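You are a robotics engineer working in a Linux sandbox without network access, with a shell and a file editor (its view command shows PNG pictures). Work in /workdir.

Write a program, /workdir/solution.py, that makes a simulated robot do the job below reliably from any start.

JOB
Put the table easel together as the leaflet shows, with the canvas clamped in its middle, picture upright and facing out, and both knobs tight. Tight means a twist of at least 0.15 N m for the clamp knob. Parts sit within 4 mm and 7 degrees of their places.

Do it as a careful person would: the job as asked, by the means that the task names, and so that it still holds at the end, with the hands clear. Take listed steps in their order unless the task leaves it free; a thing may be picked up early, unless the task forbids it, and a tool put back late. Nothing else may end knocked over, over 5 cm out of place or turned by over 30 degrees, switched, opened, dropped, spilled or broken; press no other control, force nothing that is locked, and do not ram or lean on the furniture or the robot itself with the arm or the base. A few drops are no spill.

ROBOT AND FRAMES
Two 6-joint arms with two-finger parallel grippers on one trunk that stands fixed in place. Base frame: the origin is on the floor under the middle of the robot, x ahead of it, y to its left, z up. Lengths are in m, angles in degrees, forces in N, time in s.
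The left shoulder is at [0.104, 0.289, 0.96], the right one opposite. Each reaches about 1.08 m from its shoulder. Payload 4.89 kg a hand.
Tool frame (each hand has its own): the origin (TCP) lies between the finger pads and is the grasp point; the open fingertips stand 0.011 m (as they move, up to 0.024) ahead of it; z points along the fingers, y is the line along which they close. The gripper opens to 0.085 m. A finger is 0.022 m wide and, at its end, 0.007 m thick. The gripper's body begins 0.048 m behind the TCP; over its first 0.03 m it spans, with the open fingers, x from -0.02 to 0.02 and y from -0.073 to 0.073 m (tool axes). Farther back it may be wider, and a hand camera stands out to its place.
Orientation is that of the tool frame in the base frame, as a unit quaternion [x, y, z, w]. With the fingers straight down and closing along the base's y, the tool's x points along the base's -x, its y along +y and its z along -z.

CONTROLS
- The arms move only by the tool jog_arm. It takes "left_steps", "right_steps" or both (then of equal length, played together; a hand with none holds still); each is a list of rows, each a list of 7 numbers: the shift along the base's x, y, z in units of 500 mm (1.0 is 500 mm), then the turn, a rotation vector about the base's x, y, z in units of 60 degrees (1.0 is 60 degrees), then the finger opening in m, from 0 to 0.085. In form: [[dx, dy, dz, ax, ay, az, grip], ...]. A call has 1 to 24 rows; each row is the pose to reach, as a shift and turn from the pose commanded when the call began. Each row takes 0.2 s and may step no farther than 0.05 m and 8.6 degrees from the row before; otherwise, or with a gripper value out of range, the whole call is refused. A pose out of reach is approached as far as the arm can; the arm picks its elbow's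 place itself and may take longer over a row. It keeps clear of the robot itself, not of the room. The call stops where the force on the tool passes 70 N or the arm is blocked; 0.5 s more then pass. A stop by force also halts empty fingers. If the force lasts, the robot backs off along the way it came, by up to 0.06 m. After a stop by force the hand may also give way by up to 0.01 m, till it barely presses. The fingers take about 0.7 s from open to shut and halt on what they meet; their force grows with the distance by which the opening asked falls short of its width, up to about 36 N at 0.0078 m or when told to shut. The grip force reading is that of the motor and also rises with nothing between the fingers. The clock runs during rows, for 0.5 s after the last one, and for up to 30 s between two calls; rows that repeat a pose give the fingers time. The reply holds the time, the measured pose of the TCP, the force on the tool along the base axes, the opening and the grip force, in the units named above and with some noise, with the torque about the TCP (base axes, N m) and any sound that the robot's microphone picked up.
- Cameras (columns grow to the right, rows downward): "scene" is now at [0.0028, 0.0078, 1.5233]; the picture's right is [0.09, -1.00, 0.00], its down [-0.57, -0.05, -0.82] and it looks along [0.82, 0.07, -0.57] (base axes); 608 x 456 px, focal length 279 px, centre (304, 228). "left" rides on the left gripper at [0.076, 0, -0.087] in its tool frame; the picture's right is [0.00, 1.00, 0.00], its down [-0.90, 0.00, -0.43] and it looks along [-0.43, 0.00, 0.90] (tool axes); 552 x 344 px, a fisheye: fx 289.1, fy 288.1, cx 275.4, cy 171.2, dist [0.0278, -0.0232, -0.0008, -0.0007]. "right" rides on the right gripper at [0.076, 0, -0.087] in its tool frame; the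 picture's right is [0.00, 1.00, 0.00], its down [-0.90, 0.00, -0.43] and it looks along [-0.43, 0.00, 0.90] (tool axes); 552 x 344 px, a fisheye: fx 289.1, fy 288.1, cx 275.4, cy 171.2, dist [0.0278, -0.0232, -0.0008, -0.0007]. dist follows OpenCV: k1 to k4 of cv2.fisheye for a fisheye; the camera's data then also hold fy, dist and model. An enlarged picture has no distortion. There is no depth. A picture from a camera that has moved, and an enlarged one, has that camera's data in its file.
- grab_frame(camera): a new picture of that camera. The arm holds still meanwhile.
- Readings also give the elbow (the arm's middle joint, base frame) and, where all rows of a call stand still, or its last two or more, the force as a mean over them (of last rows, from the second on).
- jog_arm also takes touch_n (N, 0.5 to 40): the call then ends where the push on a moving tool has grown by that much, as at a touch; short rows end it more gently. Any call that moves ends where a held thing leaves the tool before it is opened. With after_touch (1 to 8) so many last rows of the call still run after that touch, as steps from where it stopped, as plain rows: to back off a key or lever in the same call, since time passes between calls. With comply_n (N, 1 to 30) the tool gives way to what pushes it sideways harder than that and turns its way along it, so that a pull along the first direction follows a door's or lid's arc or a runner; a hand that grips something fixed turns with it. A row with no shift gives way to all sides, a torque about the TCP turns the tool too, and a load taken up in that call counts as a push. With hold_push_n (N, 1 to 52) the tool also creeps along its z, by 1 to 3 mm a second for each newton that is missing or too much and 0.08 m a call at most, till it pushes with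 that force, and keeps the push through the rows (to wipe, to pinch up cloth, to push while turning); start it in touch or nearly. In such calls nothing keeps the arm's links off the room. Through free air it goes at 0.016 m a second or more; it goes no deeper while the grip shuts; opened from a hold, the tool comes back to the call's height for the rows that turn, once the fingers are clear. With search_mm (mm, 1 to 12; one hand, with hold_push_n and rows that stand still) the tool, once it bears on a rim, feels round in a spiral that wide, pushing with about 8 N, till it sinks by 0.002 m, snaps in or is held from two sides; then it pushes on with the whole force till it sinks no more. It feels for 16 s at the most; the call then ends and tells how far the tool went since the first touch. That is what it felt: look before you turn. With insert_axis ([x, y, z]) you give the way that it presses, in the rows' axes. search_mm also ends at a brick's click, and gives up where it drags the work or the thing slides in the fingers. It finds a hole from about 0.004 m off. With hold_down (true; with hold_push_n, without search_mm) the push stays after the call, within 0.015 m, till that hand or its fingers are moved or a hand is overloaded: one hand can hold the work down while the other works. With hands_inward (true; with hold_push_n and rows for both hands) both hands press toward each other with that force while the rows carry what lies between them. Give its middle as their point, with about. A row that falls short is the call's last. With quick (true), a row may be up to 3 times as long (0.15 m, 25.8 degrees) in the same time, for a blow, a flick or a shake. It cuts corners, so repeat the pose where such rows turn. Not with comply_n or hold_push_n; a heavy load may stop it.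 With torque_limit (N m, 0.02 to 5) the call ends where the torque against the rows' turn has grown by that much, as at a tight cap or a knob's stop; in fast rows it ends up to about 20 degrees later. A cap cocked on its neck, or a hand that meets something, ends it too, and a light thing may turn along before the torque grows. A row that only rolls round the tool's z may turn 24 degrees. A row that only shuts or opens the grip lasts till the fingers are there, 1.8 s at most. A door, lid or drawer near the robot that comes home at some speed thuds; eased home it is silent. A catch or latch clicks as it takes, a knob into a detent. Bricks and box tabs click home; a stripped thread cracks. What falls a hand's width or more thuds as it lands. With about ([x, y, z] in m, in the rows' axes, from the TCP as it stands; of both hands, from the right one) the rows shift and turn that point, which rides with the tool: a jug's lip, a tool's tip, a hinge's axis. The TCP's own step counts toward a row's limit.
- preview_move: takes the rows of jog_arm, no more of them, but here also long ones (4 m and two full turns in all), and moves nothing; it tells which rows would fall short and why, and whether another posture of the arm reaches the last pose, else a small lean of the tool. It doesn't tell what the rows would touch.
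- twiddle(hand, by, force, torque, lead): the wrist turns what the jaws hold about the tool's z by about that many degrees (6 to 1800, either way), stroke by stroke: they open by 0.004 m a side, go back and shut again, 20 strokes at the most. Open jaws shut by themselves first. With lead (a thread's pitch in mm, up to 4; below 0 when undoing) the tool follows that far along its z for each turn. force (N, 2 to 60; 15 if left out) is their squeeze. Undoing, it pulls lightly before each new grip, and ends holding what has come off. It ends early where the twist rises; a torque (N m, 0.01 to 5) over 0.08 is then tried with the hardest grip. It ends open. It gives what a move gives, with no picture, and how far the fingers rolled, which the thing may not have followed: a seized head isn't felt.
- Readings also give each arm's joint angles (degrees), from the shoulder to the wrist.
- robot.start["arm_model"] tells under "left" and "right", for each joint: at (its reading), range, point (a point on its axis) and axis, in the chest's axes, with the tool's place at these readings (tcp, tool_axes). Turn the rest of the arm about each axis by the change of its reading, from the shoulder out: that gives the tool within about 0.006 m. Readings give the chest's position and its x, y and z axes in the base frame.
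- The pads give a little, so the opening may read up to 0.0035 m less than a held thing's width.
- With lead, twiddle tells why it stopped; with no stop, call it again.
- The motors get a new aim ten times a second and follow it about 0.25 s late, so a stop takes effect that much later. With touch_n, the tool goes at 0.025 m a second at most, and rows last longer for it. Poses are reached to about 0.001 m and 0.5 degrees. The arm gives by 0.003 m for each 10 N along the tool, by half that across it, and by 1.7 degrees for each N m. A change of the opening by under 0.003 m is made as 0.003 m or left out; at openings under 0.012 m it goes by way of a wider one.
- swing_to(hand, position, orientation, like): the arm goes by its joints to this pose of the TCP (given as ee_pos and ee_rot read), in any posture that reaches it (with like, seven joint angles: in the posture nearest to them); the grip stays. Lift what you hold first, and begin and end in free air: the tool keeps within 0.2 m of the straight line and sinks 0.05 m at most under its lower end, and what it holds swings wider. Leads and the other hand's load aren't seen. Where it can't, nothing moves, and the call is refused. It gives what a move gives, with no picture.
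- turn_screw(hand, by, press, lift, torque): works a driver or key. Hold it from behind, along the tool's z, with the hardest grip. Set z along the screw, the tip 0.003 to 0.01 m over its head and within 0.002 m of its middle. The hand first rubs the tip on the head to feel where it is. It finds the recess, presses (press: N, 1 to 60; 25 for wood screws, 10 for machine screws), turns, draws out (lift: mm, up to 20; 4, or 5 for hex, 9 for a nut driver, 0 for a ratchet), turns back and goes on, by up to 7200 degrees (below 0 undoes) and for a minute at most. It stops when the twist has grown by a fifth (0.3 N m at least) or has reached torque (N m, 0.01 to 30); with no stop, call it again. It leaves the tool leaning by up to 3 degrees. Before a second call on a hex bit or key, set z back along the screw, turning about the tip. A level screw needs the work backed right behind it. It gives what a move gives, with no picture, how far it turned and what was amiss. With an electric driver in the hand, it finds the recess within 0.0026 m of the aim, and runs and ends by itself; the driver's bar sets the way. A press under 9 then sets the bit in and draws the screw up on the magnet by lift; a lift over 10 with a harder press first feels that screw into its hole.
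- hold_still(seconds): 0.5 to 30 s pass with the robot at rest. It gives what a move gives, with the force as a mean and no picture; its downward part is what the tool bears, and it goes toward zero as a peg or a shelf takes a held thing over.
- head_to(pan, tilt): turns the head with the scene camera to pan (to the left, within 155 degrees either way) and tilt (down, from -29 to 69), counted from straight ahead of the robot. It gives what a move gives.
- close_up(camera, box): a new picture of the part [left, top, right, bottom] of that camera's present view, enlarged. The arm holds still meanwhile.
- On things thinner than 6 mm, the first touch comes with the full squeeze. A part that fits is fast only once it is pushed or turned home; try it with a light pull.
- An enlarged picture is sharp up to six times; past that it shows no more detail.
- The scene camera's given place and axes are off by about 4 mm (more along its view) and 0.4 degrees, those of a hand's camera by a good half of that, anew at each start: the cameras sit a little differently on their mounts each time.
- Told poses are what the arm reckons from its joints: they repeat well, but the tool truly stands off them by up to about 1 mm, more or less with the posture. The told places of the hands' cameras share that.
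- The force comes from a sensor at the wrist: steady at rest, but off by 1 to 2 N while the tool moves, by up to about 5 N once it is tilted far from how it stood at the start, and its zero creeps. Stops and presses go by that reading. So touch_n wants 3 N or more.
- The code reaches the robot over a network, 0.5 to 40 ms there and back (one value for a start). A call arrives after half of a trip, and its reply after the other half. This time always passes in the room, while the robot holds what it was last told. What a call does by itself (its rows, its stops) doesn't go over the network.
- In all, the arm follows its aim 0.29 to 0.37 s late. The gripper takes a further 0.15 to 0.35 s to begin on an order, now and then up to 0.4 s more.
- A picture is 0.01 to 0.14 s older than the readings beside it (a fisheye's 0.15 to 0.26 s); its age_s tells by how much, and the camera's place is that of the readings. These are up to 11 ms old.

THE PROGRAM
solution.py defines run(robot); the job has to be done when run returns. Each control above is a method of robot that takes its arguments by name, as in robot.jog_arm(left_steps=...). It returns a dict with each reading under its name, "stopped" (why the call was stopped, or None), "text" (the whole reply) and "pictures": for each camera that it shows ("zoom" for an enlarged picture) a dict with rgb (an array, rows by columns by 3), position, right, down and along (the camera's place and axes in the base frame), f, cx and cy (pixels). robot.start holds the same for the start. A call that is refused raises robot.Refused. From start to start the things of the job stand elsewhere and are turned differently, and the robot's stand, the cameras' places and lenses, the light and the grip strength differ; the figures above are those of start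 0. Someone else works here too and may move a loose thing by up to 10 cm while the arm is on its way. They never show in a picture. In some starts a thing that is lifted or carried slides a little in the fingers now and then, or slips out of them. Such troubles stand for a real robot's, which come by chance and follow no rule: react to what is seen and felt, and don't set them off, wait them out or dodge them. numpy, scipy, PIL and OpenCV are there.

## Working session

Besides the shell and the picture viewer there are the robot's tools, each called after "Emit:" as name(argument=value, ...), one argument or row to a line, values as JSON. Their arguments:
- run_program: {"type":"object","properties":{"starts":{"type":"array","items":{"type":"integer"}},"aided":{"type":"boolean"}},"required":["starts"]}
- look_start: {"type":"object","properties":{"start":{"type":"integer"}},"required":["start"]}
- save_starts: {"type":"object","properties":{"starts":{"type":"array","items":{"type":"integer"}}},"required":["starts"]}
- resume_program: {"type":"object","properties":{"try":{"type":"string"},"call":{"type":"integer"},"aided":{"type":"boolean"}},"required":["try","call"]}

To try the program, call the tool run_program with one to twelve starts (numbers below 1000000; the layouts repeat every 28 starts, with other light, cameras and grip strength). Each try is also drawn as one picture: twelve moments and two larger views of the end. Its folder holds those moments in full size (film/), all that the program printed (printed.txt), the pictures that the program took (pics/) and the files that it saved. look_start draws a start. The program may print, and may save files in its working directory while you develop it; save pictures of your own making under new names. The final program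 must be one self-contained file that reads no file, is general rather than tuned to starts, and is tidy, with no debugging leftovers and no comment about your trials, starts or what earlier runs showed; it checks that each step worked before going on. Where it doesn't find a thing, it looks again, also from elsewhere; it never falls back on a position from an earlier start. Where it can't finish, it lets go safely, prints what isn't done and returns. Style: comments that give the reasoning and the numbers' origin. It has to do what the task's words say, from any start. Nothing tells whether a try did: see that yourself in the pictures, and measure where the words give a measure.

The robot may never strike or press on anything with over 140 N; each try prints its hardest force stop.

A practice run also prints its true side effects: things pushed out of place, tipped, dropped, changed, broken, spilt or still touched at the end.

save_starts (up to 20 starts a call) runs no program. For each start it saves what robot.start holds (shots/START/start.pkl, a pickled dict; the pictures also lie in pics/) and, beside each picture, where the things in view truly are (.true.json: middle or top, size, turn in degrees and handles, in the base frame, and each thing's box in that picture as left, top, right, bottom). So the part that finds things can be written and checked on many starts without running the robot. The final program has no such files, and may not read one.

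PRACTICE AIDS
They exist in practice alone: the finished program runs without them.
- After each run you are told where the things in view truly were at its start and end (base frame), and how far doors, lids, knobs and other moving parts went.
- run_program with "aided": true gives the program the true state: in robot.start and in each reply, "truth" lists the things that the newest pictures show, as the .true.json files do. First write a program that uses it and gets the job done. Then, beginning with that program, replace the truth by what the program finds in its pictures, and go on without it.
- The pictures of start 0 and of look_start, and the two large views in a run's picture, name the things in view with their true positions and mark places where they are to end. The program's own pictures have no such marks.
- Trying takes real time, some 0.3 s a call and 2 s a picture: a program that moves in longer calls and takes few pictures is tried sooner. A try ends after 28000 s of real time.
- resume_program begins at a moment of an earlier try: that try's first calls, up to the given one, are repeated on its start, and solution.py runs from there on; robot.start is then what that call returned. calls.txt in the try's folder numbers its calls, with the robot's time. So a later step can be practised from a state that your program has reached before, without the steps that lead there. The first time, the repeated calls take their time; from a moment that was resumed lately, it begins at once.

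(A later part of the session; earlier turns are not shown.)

```bash
cd /workdir/dev; cat s0_head.py s1_shape.py s2_parts.py
```

```text
"""Puts the table easel together, in the order of its leaflet."""
import contextlib
import functools
import itertools

import cv2
import numpy as np
from scipy.spatial.distance import cdist
from scipy.spatial.transform import Rotation

MM = 0.001
X, Y, Z = np.eye(3)


# ---------------------------------------------------------------------------
# Poses (4 x 4 matrices, lengths in m, angles in degrees)
# ---------------------------------------------------------------------------

def unit(v):
    v = np.asarray(v, float)
    return v / np.linalg.norm(v, axis=-1, keepdims=True)


def pose(place=(0, 0, 0), axes=np.eye(3)):
    T = np.eye(4)
    T[:3, :3], T[:3, 3] = axes, place
    return T


def shift(x=0.0, y=0.0, z=0.0):
    """A shift given in mm."""
    return pose(np.array([x, y, z]) * MM)


def turn(axis, degrees):
    return pose(axes=Rotation.from_rotvec(unit(axis) * degrees, degrees=True).as_matrix())


def frame(place, z, y):
    """The pose with this z axis whose y axis is nearest to y."""
    z = unit(z)
    y = unit(y - z * np.dot(y, z))
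    return pose(place, np.column_stack([np.cross(y, z), y, z]))


def inv(T):
    return pose(-T[:3, :3].T @ T[:3, 3], T[:3, :3].T)


def apply(T, points):
    return np.asarray(points) @ T[:3, :3].T + T[:3, 3]


def moved(T, by):
    """T shifted along the axes that it is given in."""
    return pose(T[:3, 3] + by, T[:3, :3])


def twist(step):
    """A small motion: a shift and a rotation vector (radians)."""
    return pose(step[:3], Rotation.from_rotvec(step[3:]).as_matrix())


def rotation_between(A, B):
    """The rotation vector (degrees) that takes A's axes to B's."""
    return Rotation.from_matrix(B[:3, :3] @ A[:3, :3].T).as_rotvec(degrees=True)


def gap(A, B):
    """Distance (m) and angle (degrees) between two poses."""
    return np.linalg.norm(A[:3, 3] - B[:3, 3]), np.linalg.norm(rotation_between(A, B))


def between(A, B, share):
    spin = Rotation.from_rotvec(rotation_between(A, B) * share, degrees=True).as_matrix()
    return pose(A[:3, 3] + share * (B[:3, 3] - A[:3, 3]), spin @ A[:3, :3])


def angle(a, b):
    return np.degrees(np.arccos(np.clip(unit(a) @ unit(b), -1, 1)))


# ---------------------------------------------------------------------------
# Shapes: solids (for collisions and for what hides what) and edges (to be seen)
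# ---------------------------------------------------------------------------

class Shape:
    """A rigid thing made of boxes and cylinders. Its builders take mm."""

    def __init__(self):
        self.boxes, self.cylinders = [], []     # (pose, half sizes); cylinders run along z
        self.points, self.tangents = np.zeros((0, 3)), np.zeros((0, 3))

    def _edge(self, points, tangents, at):
        self.points = np.vstack([self.points, apply(at, points * MM)])
        self.tangents = np.vstack([self.tangents, tangents @ at[:3, :3].T])

    def line(self, a, b, at=np.eye(4)):
        """Edge points 1 mm apart; the last millimetre at a corner is left out."""
        a, b = np.array(a, float), np.array(b, float)
        length = np.linalg.norm(b - a)
        share = np.linspace(1, length - 1, max(2, round(length) - 1))[:, None] / length
        self._edge(a + share * (b - a), np.tile(unit(b - a), (len(share), 1)), at)
        return self

    def rect(self, xs, ys, z, at=np.eye(4)):
        for x in xs:
            self.line((x, ys[0], z), (x, ys[1], z), at)
        for y in ys:
            self.line((xs[0], y, z), (xs[1], y, z), at)
        return self

    def ring(self, radius, z, at=np.eye(4)):
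        a = np.linspace(0, 2 * np.pi, max(40, round(6 * radius)), endpoint=False)
        self._edge(np.column_stack([radius * np.cos(a), radius * np.sin(a), 0 * a + z]),
                   np.column_stack([-np.sin(a), np.cos(a), 0 * a]), at)
        return self

    def box(self, xs, ys, zs, at=np.eye(4), edges=True):
        span = np.array([xs, ys, zs], float)
        self.boxes.append((at @ shift(*span.mean(1)), np.ptp(span, axis=1) / 2 * MM))
        if edges:
            for z in zs:
                self.rect(xs, ys, z, at)
            for x, y in itertools.product(xs, ys):
                self.line((x, y, zs[0]), (x, y, zs[1]), at)
        return self

    def cylinder(self, radius, zs, rims=(0, 1)):
        half = np.array([radius, radius, (zs[1] - zs[0]) / 2]) * MM
        self.cylinders.append((shift(z=np.mean(zs)), half))
        for end in rims:
            self.ring(radius, zs[end])
        return self

    def edges(self, eye):
        """Edge points and tangents, with the cylinders' outlines as seen from eye."""
        points, tangents = [self.points], [self.tangents]
        for at, (radius, _, half) in self.cylinders:
            bearing = np.arctan2(eye[1], eye[0])
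            spread = np.arccos(min(1, radius / max(np.hypot(eye[0], eye[1]), 1e-6)))
            z = at[2, 3] + np.arange(-half + MM, half - 0.5 * MM, 0.7 * MM)
            for a in (bearing - spread, bearing + spread):
                points.append(np.column_stack([0 * z + radius * np.cos(a),
                                               0 * z + radius * np.sin(a), z]))
                tangents.append(np.tile(Z, (len(z), 1)))
        return np.vstack(points), np.vstack(tangents)

    def entry(self, starts, ends):
        """At what share of the way from start to end each ray meets the shape; 1 if it doesn't."""
        share = np.ones(len(ends))
        for round_, solids in ((False, self.boxes), (True, self.cylinders)):
            for at, half in solids:
                half = half - 0.3 * MM          # so that a solid's own near edges stay in sight
                start = apply(inv(at), starts)
                way = apply(inv(at), ends) - start + 1e-12
                low, high = (-half - start) / way, (half - start) / way
                enter, leave = np.minimum(low, high).max(1), np.maximum(low, high).min(1)
                if round_:
                    a, b = (way[:, :2] ** 2).sum(1), (way[:, :2] * start[..., :2]).sum(1)
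                    root = b * b - a * ((start[..., :2] ** 2).sum(-1) - half[0] ** 2)
                    root = np.sqrt(np.maximum(root, 0))
                    enter = np.maximum(enter, (-b - root) / a)
                    leave = np.minimum(leave, (-b + root) / a)
                share = np.where((enter < leave) & (leave > 0), np.minimum(share, enter), share)
        return share

    def balls(self):
        """Balls (x, y, z, radius) that fill the shape, to stand for it while it is carried."""
        balls = []
        for at, half in self.boxes + self.cylinders:
            radius = min(half.min(), 20 * MM)
            steps = [np.linspace(radius - h, h - radius, int((h - radius) / (5 * MM) + 1.9))
                     for h in half]
            centres = apply(at, list(itertools.product(*steps)))
            balls.append(np.column_stack([centres, np.full(len(centres), radius)]))
        return np.vstack(balls)

    def corners(self):
        signs = np.array(list(itertools.product((-1, 1), repeat=3)))
        return np.vstack([apply(at, signs * half) for at, half in self.boxes + self.cylinders])


class Solids:
    """Placed shapes, stacked so that many balls can be tested against them at once."""

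    def __init__(self, placed):
        solids = [(T @ at, half, round_) for shape, T in placed
                  for round_, group in ((False, shape.boxes), (True, shape.cylinders))
                  for at, half in group]
        self.into = np.array([inv(at)[:3] for at, _, _ in solids])
        self.half = np.array([half for _, half, _ in solids])
        self.round = np.array([round_ for _, _, round_ in solids])

    def distances(self, balls):
        """For each ball the distance to the nearest solid; negative where they overlap."""
        local = np.abs(self.into[:, :, :3] @ balls[:, :3].T + self.into[:, :, 3:])
        local[self.round, 0] = np.hypot(local[self.round, 0], local[self.round, 1])
        local[self.round, 1] = 0
        out = local - self.half[:, :, None]
        distance = np.sqrt((np.maximum(out, 0) ** 2).sum(1)) + np.minimum(out.max(1), 0)
        return distance.min(0) - balls[:, 3]

    def clearance(self, balls):
        return self.distances(balls).min()


def placed_balls(T, balls):
    return np.column_stack([apply(T, balls[:, :3]), balls[:, 3]])


def ball_clearance(a, b):
    return (cdist(a[:, :3], b[:, :3]) - a[:, 3:] - b[:, 3]).min()


def balls_hide(balls, eye, points):
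    """Which of the points the balls hide from eye. A camera's own housing hides nothing."""
    centres = balls[:, :3] - eye
    length = np.linalg.norm(points - eye, axis=1)[:, None]
    along = (points - eye) / length @ centres.T
    across = (centres ** 2).sum(1) - along ** 2
    return ((across < balls[:, 3] ** 2) & (along > 15 * MM) & (along < length)).any(1)


# ---------------------------------------------------------------------------
# The kit and its table. All sizes are in mm, measured by triangulation in
# enlarged pictures. Each part is drawn as it sits in the easel: x to the back,
# y to the left, z up along the uprights.
# ---------------------------------------------------------------------------

BOARD_HEIGHT = 0.742                        # the parts board's top over the floor, m
TABLE = -12                                 # the table's top, from the board's top
SPAN = 55                                   # from the easel's middle to each upright
BLOCK = shift(51.6, 0, 65.3) @ turn(Y, 10)  # top of the base's leaning block, between its sockets
CUP_RECESS = shift(-22.2, 0, 21)            # middle of the recess's rim in the base
SOCKET_DEPTH, RECESS_DEPTH = 40, 8
UPRIGHT_LENGTH, STUD_END, PEG_HOLE = 274.2, 300, 78
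PEG_HEAD, PEG_PIN = 18, 22
BAR = 16                                    # thickness of the ledge and the clamp without the lip
CANVAS_HEIGHT, RAIL_THICKNESS, KNOB_HEIGHT, CUP_HEIGHT = 130, 12, 16, 42
ALONG_HOLE = turn(Y, -90)                   # turns a z axis to point out of an upright's front


class Pinch:
    """Two opposite faces that the pads can take.

    at: their middle, with y from one face to the other; size: their extent along at's x and z.
    """

    def __init__(self, width, at, size):
        self.width, self.at, self.size = width * MM, at, np.array(size) * MM


def box_pinch(axis, xs, ys, zs):
    span = np.array([xs, ys, zs], float)
    at = shift(*span.mean(1)) @ (turn(Z, 90), np.eye(4), turn(X, 90))[axis]
    size = np.abs(at[:3, :3].T @ np.ptp(span, axis=1))
    return Pinch(size[1], at, size[[0, 2]])


def round_pinches(radius, zs, by_ends):
    """A cylinder is taken across any diameter, on a strip 4 mm wide, or by its two ends."""
    middle, length = shift(z=np.mean(zs)), zs[1] - zs[0]
    pinches = [Pinch(2 * radius, middle @ turn(Z, a), (4, length)) for a in range(0, 180, 15)]
    if by_ends:
        pinches.append(Pinch(by_ends, shift(z=zs[1] - by_ends / 2) @ turn(X, 90), (radius, radius)))
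    return pinches


class Kind:
    """A sort of part: its shape, where it can be taken, and the turns that leave it the same."""

    def __init__(self, name, shape, pinches=(), turns=(0,)):
        self.name, self.shape, self.pinches = name, shape, pinches
        self.twins = [turn(Z, a) for a in turns]
        self.round = len(turns) > 2
        self.corners = shape.corners()
        self.middle = (self.corners.min(0) + self.corners.max(0)) / 2
        self.size = np.ptp(self.corners, axis=0)
        self.solids = Solids([(shape, np.eye(4))])

    def balls(self):
        return self.shape.balls()


def bar_with_lip(name, half_length, plain, lipped, lip):
    """The ledge and the clamp: a bar with two slots and a lip along its front.

    plain, lipped and lip are the heights of its two faces and of the lip's edge.
    """
    front, inner, back, ys = -32.5, -25.7, 16.1, (-half_length, half_length)
    shape = Shape().box((front, back), ys, (0, BAR), edges=False)
    shape.box((front, inner), ys, sorted((plain, lip)), edges=False)
    profile = [(front, plain), (back, plain), (back, lipped), (inner, lipped), (inner, lip),
               (front, lip)]
    for (x, z), (next_x, next_z) in zip(profile, profile[1:] + profile[:1]):
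        shape.line((x, ys[0], z), (x, ys[1], z))
        for y in ys:
            shape.line((x, y, z), (next_x, y, next_z))
    for y, z in itertools.product((-SPAN, SPAN), (0, BAR)):
        shape.rect((-7.9, 7.9), (y - 11.9, y + 11.9), z)
    return Kind(name, shape, [box_pinch(0, (front, back), ys, (0, BAR)),
                              box_pinch(2, (front, inner), ys, sorted((plain, lip))),
                              box_pinch(2, (inner + 3, back), ys, (0, BAR))])


def kinds():
    any_turn = range(0, 360, 15)

    board = Shape().box((-160, 160), (-410, 410), (TABLE, 0))
    board.box((-135, -105), (-75, 75), (0, 28))                     # holder of the pegs
    board.box((9.3, 24.7), (-320, -220), (0, 7))                    # batten for the clamp
    for xs in ((88.5, 100.2), (119.8, 131.5)):                      # rack of the canvas
        board.box(xs, (-330, -230), (0, 22))
    for x in (-75, 75):                                             # battens under the uprights
        board.box((x - 6, x + 6), (125, 225), (0, 8))

    base = Shape().box((-52.1, 124.7), (-94.9, 94.9), (1, 21))
    base.box((-18, 18), (-84.9, 84.9), (-50, 0), BLOCK).ring(20.5, 0, CUP_RECESS)
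    for y in (-SPAN, SPAN):
        base.rect((-7.15, 7.15), (y - 11.2, y + 11.2), 0, BLOCK)

    wood = (-7, 7), (-11, 11), (0, UPRIGHT_LENGTH)
    upright = Shape().box(*wood).cylinder(2.9, (UPRIGHT_LENGTH, STUD_END - 0.8), rims=())
    upright.ring(2.3, STUD_END)
    for face in wood[0]:
        upright.ring(4.1, face, shift(z=PEG_HOLE) @ ALONG_HOLE)

    peg = Shape().cylinder(7, (0, PEG_HEAD)).cylinder(3.5, (0.8 - PEG_PIN, 0), rims=())
    peg.ring(2.9, -PEG_PIN)                                         # the pin's tip is chamfered

    bar = (-11, 11), (-75, 75), (0, RAIL_THICKNESS)
    rail = Shape().box(*bar)
    for y, z in itertools.product((-SPAN, SPAN), (0, RAIL_THICKNESS)):
        rail.ring(3.75, z, shift(y=y))

    sheet = (-8, 8), (-80, 80), (0, CANVAS_HEIGHT)
    knob = Shape().cylinder(13.75, (5, KNOB_HEIGHT)).cylinder(8, (0, 5))     # twelve-sided in truth
    knob.ring(3.2, KNOB_HEIGHT).ring(3.2, 0)
    return (Kind("board", board), Kind("base", base),
            Kind("upright", upright, [box_pinch(axis, *wood) for axis in (1, 0)], (0, 180)),
            Kind("peg", peg, round_pinches(7, (0, PEG_HEAD), None), any_turn),
            bar_with_lip("ledge", 100, 0, BAR, 23),
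            Kind("canvas", Shape().box(*sheet), [box_pinch(0, *sheet)]),
            bar_with_lip("clamp", 78, BAR, 0, -7),
            Kind("top rail", rail, [box_pinch(axis, *bar) for axis in (0, 2)], (0, 180)),
            Kind("knob", knob, round_pinches(13.75, (5, KNOB_HEIGHT), KNOB_HEIGHT), any_turn),
            Kind("cup", Shape().cylinder(20, (0, CUP_HEIGHT)).ring(18.7, CUP_HEIGHT),
                 round_pinches(20, (0, CUP_HEIGHT), CUP_HEIGHT), any_turn))


BOARD, BASE, UPRIGHT, PEG, LEDGE, CANVAS, CLAMP, RAIL, KNOB, CUP = kinds()

# Where the board's holders present the parts, from the middle of its top. These
# are first guesses: each part is looked at before it is taken.
PRESENTED = [(BASE, shift()),
             (UPRIGHT, shift(-150, 145, 15) @ turn(Y, 90)),
             (UPRIGHT, shift(-150, 205, 15) @ turn(Y, 90)),
             (PEG, shift(-120, -50, 28)), (PEG, shift(-120, 50, 28)),
             (LEDGE, shift(-30, 284.3) @ turn(Z, 90)),
             (CANVAS, shift(110, -280)),
             (RAIL, shift(-30, 365) @ turn(Z, 90))]

# Where loose parts may lie, and how high they reach while it isn't known where.
AREA = (-186, 330), (-520, 450)
UNKNOWN = Shape().box(*AREA, (0, 45), edges=False)


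def surroundings():
    """What else stands about the board and is to be kept clear of."""
    shape = Shape()
    box = functools.partial(shape.box, edges=False)
    box((-187, 385), (-1300, 450), (-80, TABLE))                    # table
    box((380, 600), (-1300, 1300), (-80, 1200))                     # wall
    box((-900, 385), (480, 1300), (-80, 60))                        # side table, laden
    for ys in ((5, 440), (-1260, -820)):                            # leaning leaflets
        box((0, 15), ys, (0, 310), shift(166, 0, TABLE) @ turn(Y, 27))
    box((-162, 162), (-1300, -433), (TABLE, 1))                     # the other kit's board
    box((-42, -18), (-500, -472), (0, 46))                          # ... and its parts
    box((48, 92), (-510, -442), (0, 72))
    box((-135, 95), (-1300, -534), (0, 102))
    return Kind("room", shape)


ROOM = surroundings()
```

```bash
cd /workdir/dev; cat s3_arm.py s4_vision.py
```

```text
# ---------------------------------------------------------------------------
# The arms: lengths from robot.start["arm_model"], outlines from pictures of one
# hand taken by the other. Joint angles are the six that move, in degrees.
# ---------------------------------------------------------------------------

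OTHER = {"left": "right", "right": "left"}
SIDE = {"left": 1, "right": -1}
UPPER_ARM, FOREARM, WRIST_OUT, WRIST_ON, WRIST_TO_TCP = 0.425, 0.392, 0.134, 0.100, 0.242
WIDE_OPEN = 0.085
# The joints' ranges, less a reserve; the elbow never quite straight, the wrist never flipped.
JOINT_LOW = np.array([-80, -40, 13, -40, 12, -171])
JOINT_HIGH = np.array([80, 100, 155, 255, 161, 171])


def arm_root(hand):
    return np.array([0.06, SIDE[hand] * 0.42, 0.96])


def solve_arm(hand, T):
    """Joint angles for tool poses (..., 4, 4); NaN where the arm can't take the pose."""
    side, x, z = SIDE[hand], T[..., :3, 0], T[..., :3, 2]
    wrist = T[..., :3, 3] - WRIST_TO_TCP * z - arm_root(hand)
    with np.errstate(invalid="ignore"):
        heading = (np.arctan2(wrist[..., 1], wrist[..., 0])
                   + side * np.arcsin(WRIST_OUT / np.hypot(wrist[..., 0], wrist[..., 1])))
        ahead = np.stack([np.cos(heading), np.sin(heading), 0 * heading], -1)
        q5 = np.arccos(-side * (z * np.cross(Z, ahead)).sum(-1))
        pitch = np.arctan2((z * ahead).sum(-1), z[..., 2]) - np.pi / 2
        link = np.sin(pitch)[..., None] * ahead + np.cos(pitch)[..., None] * Z
        far, high = ((wrist - WRIST_ON * link) * ahead).sum(-1), (wrist - WRIST_ON * link)[..., 2]
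        q3 = np.arccos((far ** 2 + high ** 2 - UPPER_ARM ** 2 - FOREARM ** 2)
                       / (2 * UPPER_ARM * FOREARM))
    q2 = np.arctan2(far, high) - np.arctan2(FOREARM * np.sin(q3), UPPER_ARM + FOREARM * np.cos(q3))
    q4 = (q2 + q3 + np.pi / 2 - pitch + 1.3) % (2 * np.pi) - 1.3
    q6 = -side * np.arctan2((x * np.cross(link, z)).sum(-1), -(x * link).sum(-1))
    q = np.degrees(np.stack([-side * heading, q2, q3, q4, q5, q6], -1))
    return np.where(((q >= JOINT_LOW) & (q <= JOINT_HIGH)).all(-1, keepdims=True), q, np.nan)


def strain(q):
    """Grows as joints near their ends or a singular posture; infinite out of reach."""
    reserve = np.minimum(q - JOINT_LOW, JOINT_HIGH - q)
    return np.nan_to_num((np.maximum(0, 1 - reserve / 25) ** 2).sum(-1), nan=np.inf)


def arm_at(hand, q):
    """The tool's pose at these joint angles, and balls round the links with 5 mm to spare."""
    side = SIDE[hand]
    q1, q2, q3, q4, q5, q6 = np.radians(q)
    ahead = np.array([np.cos(q1), -side * np.sin(q1), 0])
    inward = np.array([-np.sin(q1), -side * np.cos(q1), 0])

    def leaning(from_vertical):
        return np.sin(from_vertical) * ahead + np.cos(from_vertical) * Z

    link = leaning(q2 + q3 - q4 + np.pi / 2)
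    elbow = arm_root(hand) + UPPER_ARM * leaning(q2)
    forearm_end = elbow + FOREARM * leaning(q2 + q3)
    corner = forearm_end + WRIST_OUT * inward
    wrist = corner + WRIST_ON * link
    z = np.sin(q5) * leaning(q2 + q3 - q4 + np.pi) + np.cos(q5) * inward
    x = -np.cos(q6) * link + side * np.sin(q6) * np.cross(z, link)
    capsules = [(arm_root(hand) + 0.138 * inward, elbow + 0.138 * inward, 0.068, 6),
                (elbow, forearm_end, 0.052, 10),
                (forearm_end, forearm_end, 0.069, 1),
                (forearm_end - 0.02 * inward, corner, 0.047, 5),
                (corner - 0.025 * link, wrist, 0.047, 4),
                (wrist - 0.025 * z, wrist + 0.08 * z, 0.045, 4)]
    balls = np.vstack([np.linspace([*a, radius], [*b, radius], n) for a, b, radius, n in capsules])
    return pose(wrist + WRIST_TO_TCP * z, np.column_stack([x, np.cross(z, x), z])), balls


def fingertip(opening):
    """How far the fingertips stand ahead of the TCP: they swing on links 57 mm long."""
    return 0.011 + 0.055 * (np.sqrt(1 - (opening / 0.1143 - 0.0876) ** 2) - 0.755)


@functools.lru_cache(maxsize=None)
def hand_balls(opening):
    """Balls that fill the gripper and its camera at this opening, in the tool's frame."""
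    tip, half, share = fingertip(opening) / MM, opening / 2 / MM, opening / WIDE_OPEN
    finger = [(x, half + 3.5, tip - z, 3.5) for x in (-7.5, 0, 7.5) for z in (3.5, 11, 18, 26, 34)]
    finger += [(x, half + y, tip - 1.2, 1.2) for x in (-9.8, 9.8) for y in (1.2, 5.8)]
    finger += [(x, half + 8.5, tip - z, 5.5) for x in (-3, 3) for z in (12, 21, 30)]
    for x in (-1, 1):
        finger += list(np.linspace((7 * x, half + 15 + 8 * share, tip - 48, 9),
                                   (8 * x, 60 + 5 * share, -72 - 18 * share, 10), 5))
        finger += list(np.linspace((11 * x, half + 8, tip - 45, 7), (13 * x, 14, -78, 7), 4))
    body = [(0, 0, -69, 20), (0, 24, -88, 22), (0, -24, -88, 22), (0, 0, -132, 41), (0, 0, -155, 41),
            (82, 0, -105, 20), (55, 0, -119, 10), (-44, 8, -103, 18), (-44, -8, -103, 18)]
    return np.vstack([finger, np.array(finger) * (1, -1, 1, 1), body]) * MM




def padded(balls, share):
    """The hand's balls with room to spare, the more the farther they are from the TCP."""
    return np.column_stack([balls[:, :3], balls[:, 3] + share * np.linalg.norm(balls[:, :3], axis=1)])
# ---------------------------------------------------------------------------
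# Seeing: the edges of the known shapes are fitted to enlarged pictures
# ---------------------------------------------------------------------------

class Thing:
    """A part in the room. While a hand holds it, grasp is the tool's pose in the part's frame."""

    def __init__(self, kind, place=None):
        self.kind, self.place = kind, place
        self.hand = self.grasp = None
        self.rested = place                 # where it last lay
        self.seat = None                    # its seat in the easel, once it is in it

    def middle(self):
        return apply(self.place, self.kind.middle)

    def corners(self):
        return apply(self.place, self.kind.corners)

    def entry(self, starts, ends):
        back = inv(self.place)
        return self.kind.shape.entry(apply(back, starts), apply(back, ends))

    def edges(self, eye):
        points, tangents = self.kind.shape.edges(apply(inv(self.place), eye))
        return apply(self.place, points), tangents @ self.place[:3, :3].T


def camera_pose(picture):
    axes = np.column_stack([picture["right"], picture["down"], picture["along"]])
    return pose(picture["position"], Rotation.from_matrix(axes).as_matrix())


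class View:
    """An enlarged (hence undistorted) picture, and where the robot's own body was in it."""

    def __init__(self, camera, picture, correction, robot_balls):
        self.camera, self.robot_balls = camera, robot_balls
        self.place = camera_pose(picture) @ correction
        self.focal = picture["f"]
        self.centre = np.array([picture["cx"], picture["cy"]]) - 0.5
        self.rgb = np.asarray(picture["rgb"])[..., :3].astype(np.float32)
        # The root makes edges in shade count about as much as edges in the light.
        self.tones = cv2.GaussianBlur(np.sqrt(self.rgb + 8), (0, 0), 0.8)
        self.size = np.array(self.rgb.shape[1::-1])
        step = self.tones[:, 2:] - self.tones[:, :-2]
        self.grain = max(0.03, np.median(np.linalg.norm(step, axis=2)))

    def project(self, points):
        """Pixels and depths of points."""
        local = apply(inv(self.place), points)
        depth = np.maximum(local[..., 2], 1e-4)
        return local[..., :2] / depth[..., None] * self.focal + self.centre, depth

    def shows(self, points, things):
        """Which of the points are in the picture and hidden by neither robot nor things."""
        pixels, depth = self.project(points)
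        shown = (depth > 0.03) & (pixels > 4).all(1) & (pixels < self.size - 5).all(1)
        shown[shown] = in_sight(self.place[:3, 3], points[shown], things, self.robot_balls)
        return shown

    def sample(self, image, pixels):
        pixels = pixels.astype(np.float32)
        return cv2.remap(image, pixels[..., 0], pixels[..., 1], cv2.INTER_LINEAR,
                         borderMode=cv2.BORDER_REPLICATE)


def in_sight(eye, points, things, robot_balls):
    free = ~balls_hide(robot_balls, eye, points)
    for thing in things:
        if free.any():
            free[free] = thing.entry(eye, points[free]) == 1
    return free


class Doubt:
    """How far some things, or the cameras of some views, may be off.

    mm and degrees are standard deviations along and about the axes of `about`
    (for cameras: their own). The fit finds step, in units of these.
    """

    def __init__(self, members, mm, degrees, about=None):
        self.members = members
        self.sigma = np.r_[np.ones(3) * mm * MM, np.ones(3) * np.radians(degrees)]
        self.step = np.zeros(6)
        self.slight = np.max(mm) <= 0.5 and np.max(degrees) <= 0.3      # needs no search
        self.of_camera = isinstance(members[0], View)
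        if about is None and not self.of_camera:
            about = pose(members[0].middle())
        self.about = about

    def motion(self):
        return twist(self.step * self.sigma)

    def narrow(self, mm, degrees):
        """Takes on a smaller size, so that the next fit hands the motion on to other doubts."""
        sigma = np.r_[np.ones(3) * mm * MM, np.ones(3) * np.radians(degrees)]
        self.step, self.sigma = self.step * self.sigma / sigma, sigma

    def advance(self, step):
        before = inv(self.motion())
        self.step = self.step + step
        for member in self.members:
            if self.of_camera:
                member.place = member.place @ before @ self.motion()
            else:
                member.place = self.about @ self.motion() @ before @ inv(self.about) @ member.place

    def effect(self, view, thing, points, slopes):
        """Pixels by which a unit step moves the thing's edge points across their edges."""
        if (view if self.of_camera else thing) not in self.members:
            return np.zeros((len(points), 6))
        about, sign = (view.place, -1) if self.of_camera else (self.about, 1)
        slopes = slopes @ about[:3, :3]
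        return sign * np.hstack([slopes, np.cross(apply(inv(about), points), slopes)]) * self.sigma


class Marks:
    """For the visible edge points of things: the picture's edges that lie across from them."""

    PER_POINT = 4

    def __init__(self, views, things, world, doubts, spread):
        found = [self.of(view, thing, world, doubts, spread) for view in views for thing in things]
        found = [columns for columns in found if columns]
        empty = [np.zeros((0, n)) for n in (6 * len(doubts), self.PER_POINT, self.PER_POINT, 1)]
        self.effect, self.offset, self.weight, self.per_mm = map(np.vstack, zip(empty, *found))

    def of(self, view, thing, world, doubts, spread):
        points, tangents = thing.edges(view.place[:3, 3])
        pixels, depth = view.project(points)
        run = view.project(points + tangents * MM)[0] - pixels
        length = np.linalg.norm(run, axis=1)
        # About one point for each 5 px of edge.
        keep = np.diff(np.cumsum(np.minimum(length / 5, 1)) // 1, prepend=0) > 0
        keep[keep] = view.shows(points[keep], world)
        if not keep.any():
            return None
        points, pixels, depth, run = points[keep], pixels[keep], depth[keep], unit(run[keep])
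        across = run[:, ::-1] * (1, -1)
        slopes = np.column_stack([across * view.focal, -((pixels - view.centre) * across).sum(1)])
        slopes = slopes / depth[:, None] @ view.place[:3, :3].T
        effect = np.hstack([doubt.effect(view, thing, points, slopes) for doubt in doubts]
                           + [np.zeros((len(points), 0))])

        reach = np.clip(spread * np.linalg.norm(effect, axis=1), 0, 60)[:, None] + 5
        offsets = np.arange(-int(reach.max()) - 2, int(reach.max()) + 3.0)
        line = pixels[:, None] + offsets[:, None] * across[:, None]
        tones = sum(view.sample(view.tones, line + aside * run[:, None]) for aside in (-2, 0, 2)) / 3
        change = np.linalg.norm(tones[:, 2:] - tones[:, :-2], axis=2)
        before, at, after = change[:, :-2], change[:, 1:-1], change[:, 2:]
        # Peaks of the change, placed between pixels by a parabola. The faint halo
        # that sharpening leaves beside a strong edge is no edge of its own.
        offset = offsets[2:-2] + 0.5 * (before - after) / np.minimum(before - 2 * at + after, -1e-6)
        nearby = cv2.dilate(at, np.ones((1, 7), np.uint8))
        peak = (at >= before) & (at > after) & (at > 0.3 * nearby) & (np.abs(offsets[2:-2]) <= reach)
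        weight = np.where(peak, at ** 2 / (at ** 2 + (3 * view.grain) ** 2), 0)
        best = np.argsort(-weight * np.sqrt(at) / (1 + (offset / reach) ** 2), 1)[:, :self.PER_POINT]
        return (effect, np.take_along_axis(offset, best, 1), np.take_along_axis(weight, best, 1),
                (view.focal * MM / depth)[:, None])

    def nearness(self, moves, blur):
        """How well each edge point, moved by so many pixels, meets each of its marks."""
        return self.weight * np.exp(-0.5 * ((self.offset - moves[..., None]) / blur) ** 2)

    def refine(self, step, so_far, blur):
        """One round of least squares on the nearest marks, held back by the doubts' sizes."""
        near = self.nearness(self.effect @ step, blur)
        target = np.take_along_axis(self.offset, near.argmax(1)[:, None], 1)[:, 0]
        # Neighbouring points share their errors, so each counts as if it were 1.5 px unsure.
        weighted = self.effect * near.max(1)[:, None] / 1.5 ** 2
        return np.linalg.solve(weighted.T @ self.effect + np.eye(len(step)),
                               weighted.T @ target - so_far)

    def search(self, so_far):
        """The step that fits best among many that are drawn within the doubt."""
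        blur = max(2.0, 0.2 * np.median(np.linalg.norm(self.effect, axis=1)))
        random = np.random.default_rng(0)
        steps = random.normal(size=(1200, len(so_far))) * random.uniform(0.2, 1.5, (1200, 1))
        some = slice(None, None, 1 + len(self.effect) // 300)
        misses = self.offset[some] - (steps @ self.effect[some].T)[..., None]
        scores = (self.weight[some] / (1 + (misses / blur) ** 2)).max(2).sum(1)
        results = []
        for step in [0 * so_far, *steps[np.argsort(-scores)[:12]]]:
            for width in np.geomspace(1.5 * blur, 1.2, 8):
                step = self.refine(step, so_far, width)
            score = self.nearness(self.effect @ step, 1.2).max(1).sum()
            results.append((score - 0.5 * ((step + so_far) ** 2).sum(), step))
        return max(results, key=lambda result: result[0])[1]


def fit(views, things, world, doubts):
    """Moves the doubts' members until the things' edges lie on the pictures' edges.

    The doubts are first searched one by one, in their order, then refined together.
    A camera is searched on the things whose own search isn't still to come.
    """
    loose = [thing for doubt in doubts if not doubt.of_camera and not doubt.slight
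             for thing in doubt.members]
    for doubt in doubts:
        if doubt.slight:
            continue
        if doubt.of_camera:
            marks = Marks(doubt.members, [t for t in things if t not in loose], world, [doubt], 3)
        else:
            marks = Marks(views, doubt.members, world, [doubt], 3)
            loose = [thing for thing in loose if thing not in doubt.members]
        if len(marks.effect) >= 10:
            doubt.advance(marks.search(doubt.step))
    refine(views, things, world, doubts)


def refine(views, things, world, doubts):
    for blurs in ((4, 3, 2.5, 2), (2, 1.5, 1.2, 1, 1)):
        marks = Marks(views, things, world, doubts, 0.3)
        so_far = np.concatenate([doubt.step for doubt in doubts])
        step = 0 * so_far
        for blur in blurs:
            step = marks.refine(step, so_far, blur)
        for doubt, part in zip(doubts, step.reshape(-1, 6)):
            doubt.advance(part)


def support(views, things, world):
    """The share of the things' visible edge points that the pictures bear out, and their number."""
    marks = Marks(views, things, world, [], 0)
    near = marks.nearness(np.zeros(len(marks.offset)), np.maximum(1.2, 0.4 * marks.per_mm))
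    return (near.max(1).mean() if len(near) else 0.0), len(near)
```

```bash
cd /workdir/dev; cat s5_rig.py s6_survey.py
```

```text
# ---------------------------------------------------------------------------
# The robot: moving clear of everything, and taking pictures
# ---------------------------------------------------------------------------

class Setback(Exception):
    """A step went wrong; it can be tried afresh."""


class Short(Setback):
    """An arm didn't get where it was to go, and has met nothing."""


def in_order(costs, most):
    """Indices of the lowest finite costs."""
    return [i for i in np.argsort(costs)[:most] if np.isfinite(costs[i])]


class Rig:
    """The robot and what it knows of the things around it."""

    def __init__(self, robot):
        self.robot, self.reading = robot, robot.start
        self.lenses = robot.start["pictures"]
        self.aim = {hand: self.tool(hand) for hand in SIDE}
        self.opening = {hand: WIDE_OPEN for hand in SIDE}
        self.mount = {hand: inv(self.tool(hand)) @ camera_pose(self.lenses[hand]) for hand in SIDE}
        self.head = camera_pose(self.lenses["scene"])
        self.correction = {camera: np.eye(4) for camera in self.lenses}
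        self.board, self.room, self.things = Thing(BOARD), Thing(ROOM), []
        self.easel = []                     # the base and what has been fitted to it
        self.whim = 0                       # grows with each setback, so that other grasps get a turn
        self.searching = True               # while so, a part may lie anywhere on the table
        self.random = np.random.default_rng(0)

    # -- readings --

    def tool(self, hand):
        axes = Rotation.from_quat(self.reading[hand + "_ee_rot"]).as_matrix()
        return pose(self.reading[hand + "_ee_pos"], axes)

    def joints(self, hand):
        return np.delete(self.reading[hand + "_joint angles"], 2)   # the third doesn't move

    def width(self, hand):
        return min(WIDE_OPEN, max(0, round(self.reading[hand + "_grip_width"], 3)))

    def force(self, hand):
        return np.array(self.reading[hand + "_force"])

    def held(self, hand):
        return next((thing for thing in self.things if thing.hand == hand), None)

    def seen(self):
        """All things whose place is known."""
        self.room.place = self.board.place
        return [thing for thing in [self.board, self.room, *self.things] if thing.place is not None]

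    # -- what is in the way --

    def solids(self, but=()):
        return Solids([(UNKNOWN, self.board.place)] * self.searching
                      + [(thing.kind.shape, thing.place) for thing in self.seen()
                         if not thing.hand and thing not in but])

    def body(self, hand, q=None, opening=None, load=True):
        """Balls round an arm with its hand and load, as it stands or at the joint angles q."""
        tool, links = arm_at(hand, self.joints(hand) if q is None else q)
        tool = self.tool(hand) if q is None else tool
        balls = [links, placed_balls(tool, hand_balls(opening or self.width(hand)))]
        thing = self.held(hand)
        if thing and load:
            balls.append(placed_balls(tool @ inv(thing.grasp.tool), thing.kind.balls))
        return np.vstack(balls)

    def room_for(self, hand):
        """A function that tells how much room the arm has at given joint angles."""
        solids, other = self.solids(), self.body(OTHER[hand])

        def room(q):
            balls = self.body(hand, q)
            return min(solids.clearance(balls), ball_clearance(balls, other))
        return room

    # -- moving --

    def play(self, hand, poses, **options):
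        """Sends tool poses as rows. Returns why the robot stopped, if it did."""
        for first in range(0, len(poses), 24):
            start, rows = self.aim[hand], poses[first:first + 24]
            steps = [[*((T - start)[:3, 3] / 0.5).tolist(), *(rotation_between(start, T) / 60).tolist(),
                      float(self.opening[hand])] for T in rows]
            self.aim[hand] = rows[-1]
            self.note(hand, self.robot.jog_arm(**{hand + "_steps": steps}, **options))
            if self.reading["stopped"]:
                break
        return self.reading["stopped"]

    def note(self, hand, reading):
        self.reading = reading
        if hand and reading["stopped"]:
            self.aim[hand] = self.tool(hand)
        for thing in self.things:
            if thing.hand:
                thing.place = self.tool(thing.hand) @ inv(thing.grasp.tool)
                # The pads give by up to 3.5 mm; fingers that close farther are empty.
                if self.width(thing.hand) < thing.grasp.pinch.width - 9 * MM:
                    thing.hand = None
                    raise Setback(f"the {thing.kind.name} slipped out of the fingers")

    def line(self, hand, goal, pace=20, rest=2, **options):
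        """Moves straight from the last aim, by so many mm a row, then rests for some rows."""
        distance, degrees = gap(self.aim[hand], goal)
        count = max(1, int(np.ceil(max(distance / (pace * MM), degrees / min(7, max(1, pace / 2))))))
        poses = [between(self.aim[hand], goal, (k + 1) / count) for k in range(count)]
        return self.play(hand, poses + [goal] * rest, **options)

    def glide(self, hand, goal, pace=20, **options):
        """A straight move that ends in free air, where the reading is the best aim to go on from."""
        stopped = self.line(hand, goal, pace, **options)
        self.aim[hand] = self.tool(hand)
        return stopped

    def rest(self, seconds):
        self.note(None, self.robot.hold_still(seconds=seconds))

    def set_fingers(self, hand, opening):
        self.opening[hand] = min(opening, WIDE_OPEN)
        self.play(hand, [self.aim[hand]])

    def travel(self, hand, goal):
        """Goes to a pose along a way on which arm and load keep clear of everything."""
        start, end = self.joints(hand), solve_arm(hand, goal)
        if np.isnan(end).any():
            raise Short(f"the {hand} arm can't reach a pose")
        way = self.plan(hand, start, end)
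        pace = 30 if self.held(hand) else 42
        for a, b in zip(way, way[1:]):
            fine = [arm_at(hand, q)[0] for q in np.linspace(a, b, 9)]
            distance, degrees = np.max([gap(A, B) for A, B in zip(fine, fine[1:])], axis=0) * 8
            count = int(max(distance / (pace * MM), degrees / 7, np.abs(b - a).max() / 8)) + 1
            poses = [arm_at(hand, q)[0] for q in np.linspace(a, b, count + 1)[1:]]
            if b is end:
                poses[-1:] = [goal] * 3
            if self.play(hand, poses):
                raise Setback(f"the {hand} arm was stopped on its way")
        self.aim[hand] = self.tool(hand)
        if gap(self.tool(hand), goal)[0] > 5 * MM:
            raise Short(f"the {hand} arm fell short")

    def plan(self, hand, start, end):
        """Joint angles to pass through: straight if that is free, else by random stations."""
        room = self.room_for(hand)
        sweep = np.array([1, 1, 0.65, 0.35, 0.3, 0.2]) * np.radians(1)  # m a degree, at the most
        tight = [(q, min(room(q), 20 * MM) - 2 * MM) for q in (start, end)]

        def free(a, b):
            # 20 mm of room is wanted, since the arm cuts corners; near an end, what that end has.
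            length, gone = np.abs(b - a) @ sweep + 1e-9, 0
            while gone < length:
                q = a + (b - a) * gone / length
                wanted = min(20 * MM, *(has + 0.08 * np.abs(q - at) @ sweep for at, has in tight))
                spare = room(q) - wanted
                if spare < 0:
                    return False
                gone += spare + 8 * MM
            return True

        def tightened(way):
            """Draws each station toward the line between its neighbours, as far as is free."""
            for k, share in itertools.product(range(1, len(way) - 1), (0.9, 0.6, 0.4, 0.3, 0.2)):
                before, station, after = way[k - 1:k + 2]
                line = np.linspace(before, after, 11)
                nearest = line[(np.abs(line - station) @ sweep).argmin()]
                station = station + share * (nearest - station)
                if free(before, station) and free(station, after):
                    way[k] = station
            return way

        def stations():
            """First those that lead straight out of either end, then more and more remote ones."""
            for far, q in itertools.product((0.04, 0.08, 0.14), (start, end)):
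                tool = arm_at(hand, q)[0]
                for way in (-tool[:3, 2], Z, -X, unit(Z - tool[:3, 2] - X)):
                    yield solve_arm(hand, moved(tool, way * far))
            for spread in np.linspace(5, 80, 700):
                off = self.random.normal(size=6) * spread * (0.6, 0.7, 1, 1.3, 1, 1.3)
                share = np.clip(self.random.uniform(-0.3, 1.3), 0, 1)
                yield np.clip(start + (end - start) * share + off, JOINT_LOW, JOINT_HIGH)

        if free(start, end):
            return [start, end]
        trees = [[start]], [[end]]
        for station in stations():
            if np.isnan(station).any() or room(station) < 21 * MM:
                continue
            joined = []
            for tree in trees:
                near = sorted(tree, key=lambda way: np.abs(way[-1] - station) @ sweep + 0.1 * len(way))
                joined.append(next((way for way in near[:3] if free(way[-1], station)), None))
                if joined[-1]:
                    tree.append(joined[-1] + [station])
            if all(joined):
                return tightened(joined[0] + [station] + joined[1][::-1])
        raise Short(f"no free way for the {hand} arm")

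    def park(self, hand):
        """Fingers down, beside the robot and out of the head camera's view of the board."""
        goal = frame((0.47, SIDE[hand] * 0.5, 1.08), -Z, Y)
        if gap(self.tool(hand), goal)[0] > 5 * MM:
            self.travel(hand, goal)

    # -- looking --

    def camera_place(self, camera):
        return self.head if camera == "scene" else self.tool(camera) @ self.mount[camera]

    def snap(self, camera, points):
        """An enlarged picture of the part of the camera's view that holds these points."""
        lens = self.lenses[camera]
        local = apply(inv(self.camera_place(camera)), points)
        aside = np.hypot(local[:, 0], local[:, 1]) + 1e-9
        off_axis = np.minimum(np.arctan2(aside, local[:, 2]), 1.0)
        radius = off_axis if lens.get("model") == "fisheye" else np.tan(off_axis)
        pixels = local[:, :2] * (lens["f"] * radius / aside)[:, None] + (lens["cx"], lens["cy"])
        size = np.array(lens["rgb"].shape[1::-1])
        half = np.maximum(np.ptp(pixels, axis=0) / 2 + 4, size / 12)    # six times at the most
        middle = np.clip((pixels.min(0) + pixels.max(0)) / 2, size / 12, size - size / 12)
        box = np.r_[np.maximum(middle - half, 0), np.minimum(middle + half, size)]
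        reply = self.robot.close_up(camera=camera, box=[int(edge) for edge in box])
        balls = np.vstack([self.body(hand, load=False) for hand in SIDE])
        balls[:, 3] += 2 * MM
        return View(camera, reply["pictures"]["zoom"], self.correction[camera], balls)

    def watch(self, hand, points, direction, distances=(0.18, 0.22, 0.27, 0.33), roll=None, avoid=None):
        """Puts a hand's camera where it sees the points, looking about along direction."""
        count, middle = 4000, np.mean(points, axis=0)
        along = unit(unit(direction) + self.random.normal(size=(count, 3))
                     * self.random.uniform(0, 0.6, (count, 1)))
        right = unit(np.cross(along, self.random.normal(size=(count, 3))))
        distance = self.random.choice(distances, count)
        cameras = np.tile(np.eye(4), (count, 1, 1))
        cameras[:, :3] = np.stack([right, np.cross(along, right), along,
                                   middle - along * distance[:, None]], -1)
        # The points are to show 8 degrees over the picture's middle, clear of the fingers.
        tools = cameras @ turn(X, -8) @ inv(self.mount[hand])
        q = solve_arm(hand, tools)
        costs = (strain(q) + 12 * (1 - along @ unit(direction)) + 3 * distance
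                 + np.abs(np.nan_to_num(q) - self.joints(hand)).sum(1) / 600)
        if roll is not None:
            costs += 2 * (1 - right @ unit(roll))
        room, other = self.room_for(hand), self.body(OTHER[hand], load=False)
        choices = []
        for i in in_order(costs, count):
            if room(q[i]) > 20 * MM and (avoid is None
                                         or ball_clearance(self.body(hand, q[i]), avoid) > 20 * MM):
                shown = in_sight(cameras[i, :3, 3], points, self.seen(), other).mean()
                choices.append((costs[i] - 6 * shown, i))
                if len(choices) == 25:
                    break
        for _, i in sorted(choices)[:3]:
            with contextlib.suppress(Short):
                return self.travel(hand, tools[i])
        raise Short(f"no place for the {hand} camera")

    def look_over(self, hand, spot, reach, direction, roll=None):
        """A hand's picture of what lies within so many mm of a spot on the table."""
        self.watch(hand, cube(spot + 0.01 * Z, 5), direction, np.array((0.18, 0.21)) + reach * MM, roll)
        return self.snap(hand, cube(spot, (reach, reach, 25)))


def cube(middle, mm):
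    """The corners of a box that reaches so far each way from middle."""
    return middle + np.array(list(itertools.product((-1, 1), repeat=3))) * mm * MM


# ---------------------------------------------------------------------------
# Finding the board and calibrating the cameras on it
# ---------------------------------------------------------------------------

def plan_view(view, centre, half_size, height, cell):
    """The picture laid on a level plane: colours on a grid of cells, rows along x."""
    xs, ys = (np.arange(-half, half, cell) + middle for half, middle in zip(half_size, centre))
    grid = np.stack([*np.meshgrid(xs, ys, indexing="ij"), np.full((len(xs), len(ys)), height)], -1)
    pixels, _ = view.project(grid)
    inside = ((pixels > 0) & (pixels < view.size - 1)).all(-1)
    return grid, view.sample(view.rgb, pixels), inside


def guess_board(view):
    """The board's pose, roughly, from the pattern of beech-coloured parts on it."""
    cell = 4 * MM
    grid, colours, inside = plan_view(view, (0.85, 0.2), (0.5, 0.8), BOARD_HEIGHT + 0.018, cell)
    warmth = np.where(inside, np.log((colours[..., 0] + 8) / (colours[..., 2] + 8)), 0)
    spots = np.mgrid[-0.2:0.2:cell, -0.45:0.45:cell].transpose(1, 2, 0)
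    wood = Solids([(BOARD.shape, shift())] + [(kind.shape, at) for kind, at in PRESENTED
                                              if kind is not CANVAS])
    flat = np.column_stack([spots.reshape(-1, 2), np.tile((0.01, 0), (spots[..., 0].size, 1))])
    pattern = (wood.distances(flat) < 0).reshape(spots.shape[:2]).astype(np.float32)
    matches = []
    for yaw in np.arange(-30, 30.1, 2):
        spin = cv2.getRotationMatrix2D((pattern.shape[1] / 2, pattern.shape[0] / 2), yaw, 1)
        scores = cv2.matchTemplate(warmth.astype(np.float32),
                                   cv2.warpAffine(pattern, spin, pattern.shape[::-1]),
                                   cv2.TM_CCOEFF_NORMED)
        row, column = np.unravel_index(scores.argmax(), scores.shape)
        matches.append((scores.max(), yaw, *(grid[row, column, :2] - spots[0, 0])))
    _, yaw, x, y = max(matches)
    return pose((x, y, BOARD_HEIGHT)) @ turn(Z, yaw)


def find_board(rig):
    """Sets the board and the parts in its holders, as the head camera sees them."""
    parts = [Thing(kind) for kind, _ in PRESENTED]
    fixed = [rig.board, *parts]
    table = np.array(list(itertools.product((0.6, 1.1), (-0.3, 0.65), (BOARD_HEIGHT,))))
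    for pan, tilt in ((10, 42), (-10, 35), (30, 50)):
        rig.reading = rig.robot.head_to(pan=pan, tilt=tilt)
        rig.reading = rig.robot.hold_still(seconds=0.5)
        rig.head = camera_pose(rig.robot.grab_frame(camera="scene")["pictures"]["scene"])
        view = rig.snap("scene", table)
        rig.board.place = guess_board(view)
        for part, (_, at) in zip(parts, PRESENTED):
            part.place = rig.board.place @ at
        fit([view], fixed, fixed, [Doubt(fixed, (8, 8, 4), (0.3, 0.3, 1.5), rig.board.place)])
        if support([view], parts[:1], fixed)[0] > 0.4:
            rig.things, rig.easel = parts, parts[:1]
            return
    raise Setback("the parts board wasn't found")


def calibrate(rig):
    """Finds how each camera really sits, and with that the true places of board and parts.

    A camera's offset turns with the hand while the board stays, so views from
    several sides and rolls tell the two apart. Returns the views of the board's free half.
    """
    board = rig.board
    # Spot (mm on the board), direction of view, the picture's right, and reach of the picture.
    shots = {"left": [((-30, 290, 10), (0.5, 0, -1), Y, 95), ((-20, 130, 20), (0.4, -0.8, -1), X, 95),
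                      ((0, 0, 30), (1, -0.3, -0.7), -Z, 95), ((0, 30, 30), (0.5, -0.3, -1), Y, 95)],
             "right": [((0, -20, 30), (0.7, 1, -1), -X, 95), ((-10, -20, 30), (1, 0.4, -0.7), Y, 95),
                       ((-40, -280, 0), (0.1, 0, -1), -Y, 160), ((50, -260, 30), (1, 0, -0.8), Z, 120),
                       ((190, -270, 0), (0.1, 0.6, -1), None, 140)]}
    views = []
    for hand, wanted in shots.items():
        views += [rig.look_over(hand, apply(board.place, np.array(spot) * MM), reach, direction, roll)
                  for spot, direction, roll, reach in wanted]
        rig.park(hand)
    views += [rig.snap("scene", cube(apply(board.place, (0.03, y, 0)), (220, 170, 20)))
              for y in (0.28, 0, -0.28)]
    settle_cameras(rig, views)
    return views[6:9] + views[-1:]


def settle_cameras(rig, views):
    """Fits each view alone, then shares its offset out between the board and its camera."""
    fixed = rig.seen()
    alone = {}
    for view in views:
        start = view.place
        for mm in (6, 12):
            view.place, doubt = start, Doubt([view], mm, 0.4)
            fit([view], fixed, fixed, [doubt])
            if support([view], fixed, fixed)[0] > 0.6:
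                doubt.narrow(0.5, 0.04)
                alone[view] = doubt
                break
    by_camera = {camera: [view for view in alone if view.camera == camera] for camera in rig.lenses}
    if min(map(len, by_camera.values())) < 2:
        raise Setback("the pictures don't agree with the board")
    mounts = {camera: Doubt(own, *((5, 0.5) if camera == "scene" else (3, 0.3)))
              for camera, own in by_camera.items()}
    doubts = [Doubt(fixed, (8, 8, 6), (0.3, 0.3, 0.7), rig.board.place), *mounts.values(),
              *alone.values()]
    for _ in range(2):
        refine(list(alone), fixed, fixed, doubts)
    for camera, doubt in mounts.items():
        rig.correction[camera] = rig.correction[camera] @ doubt.motion()
```

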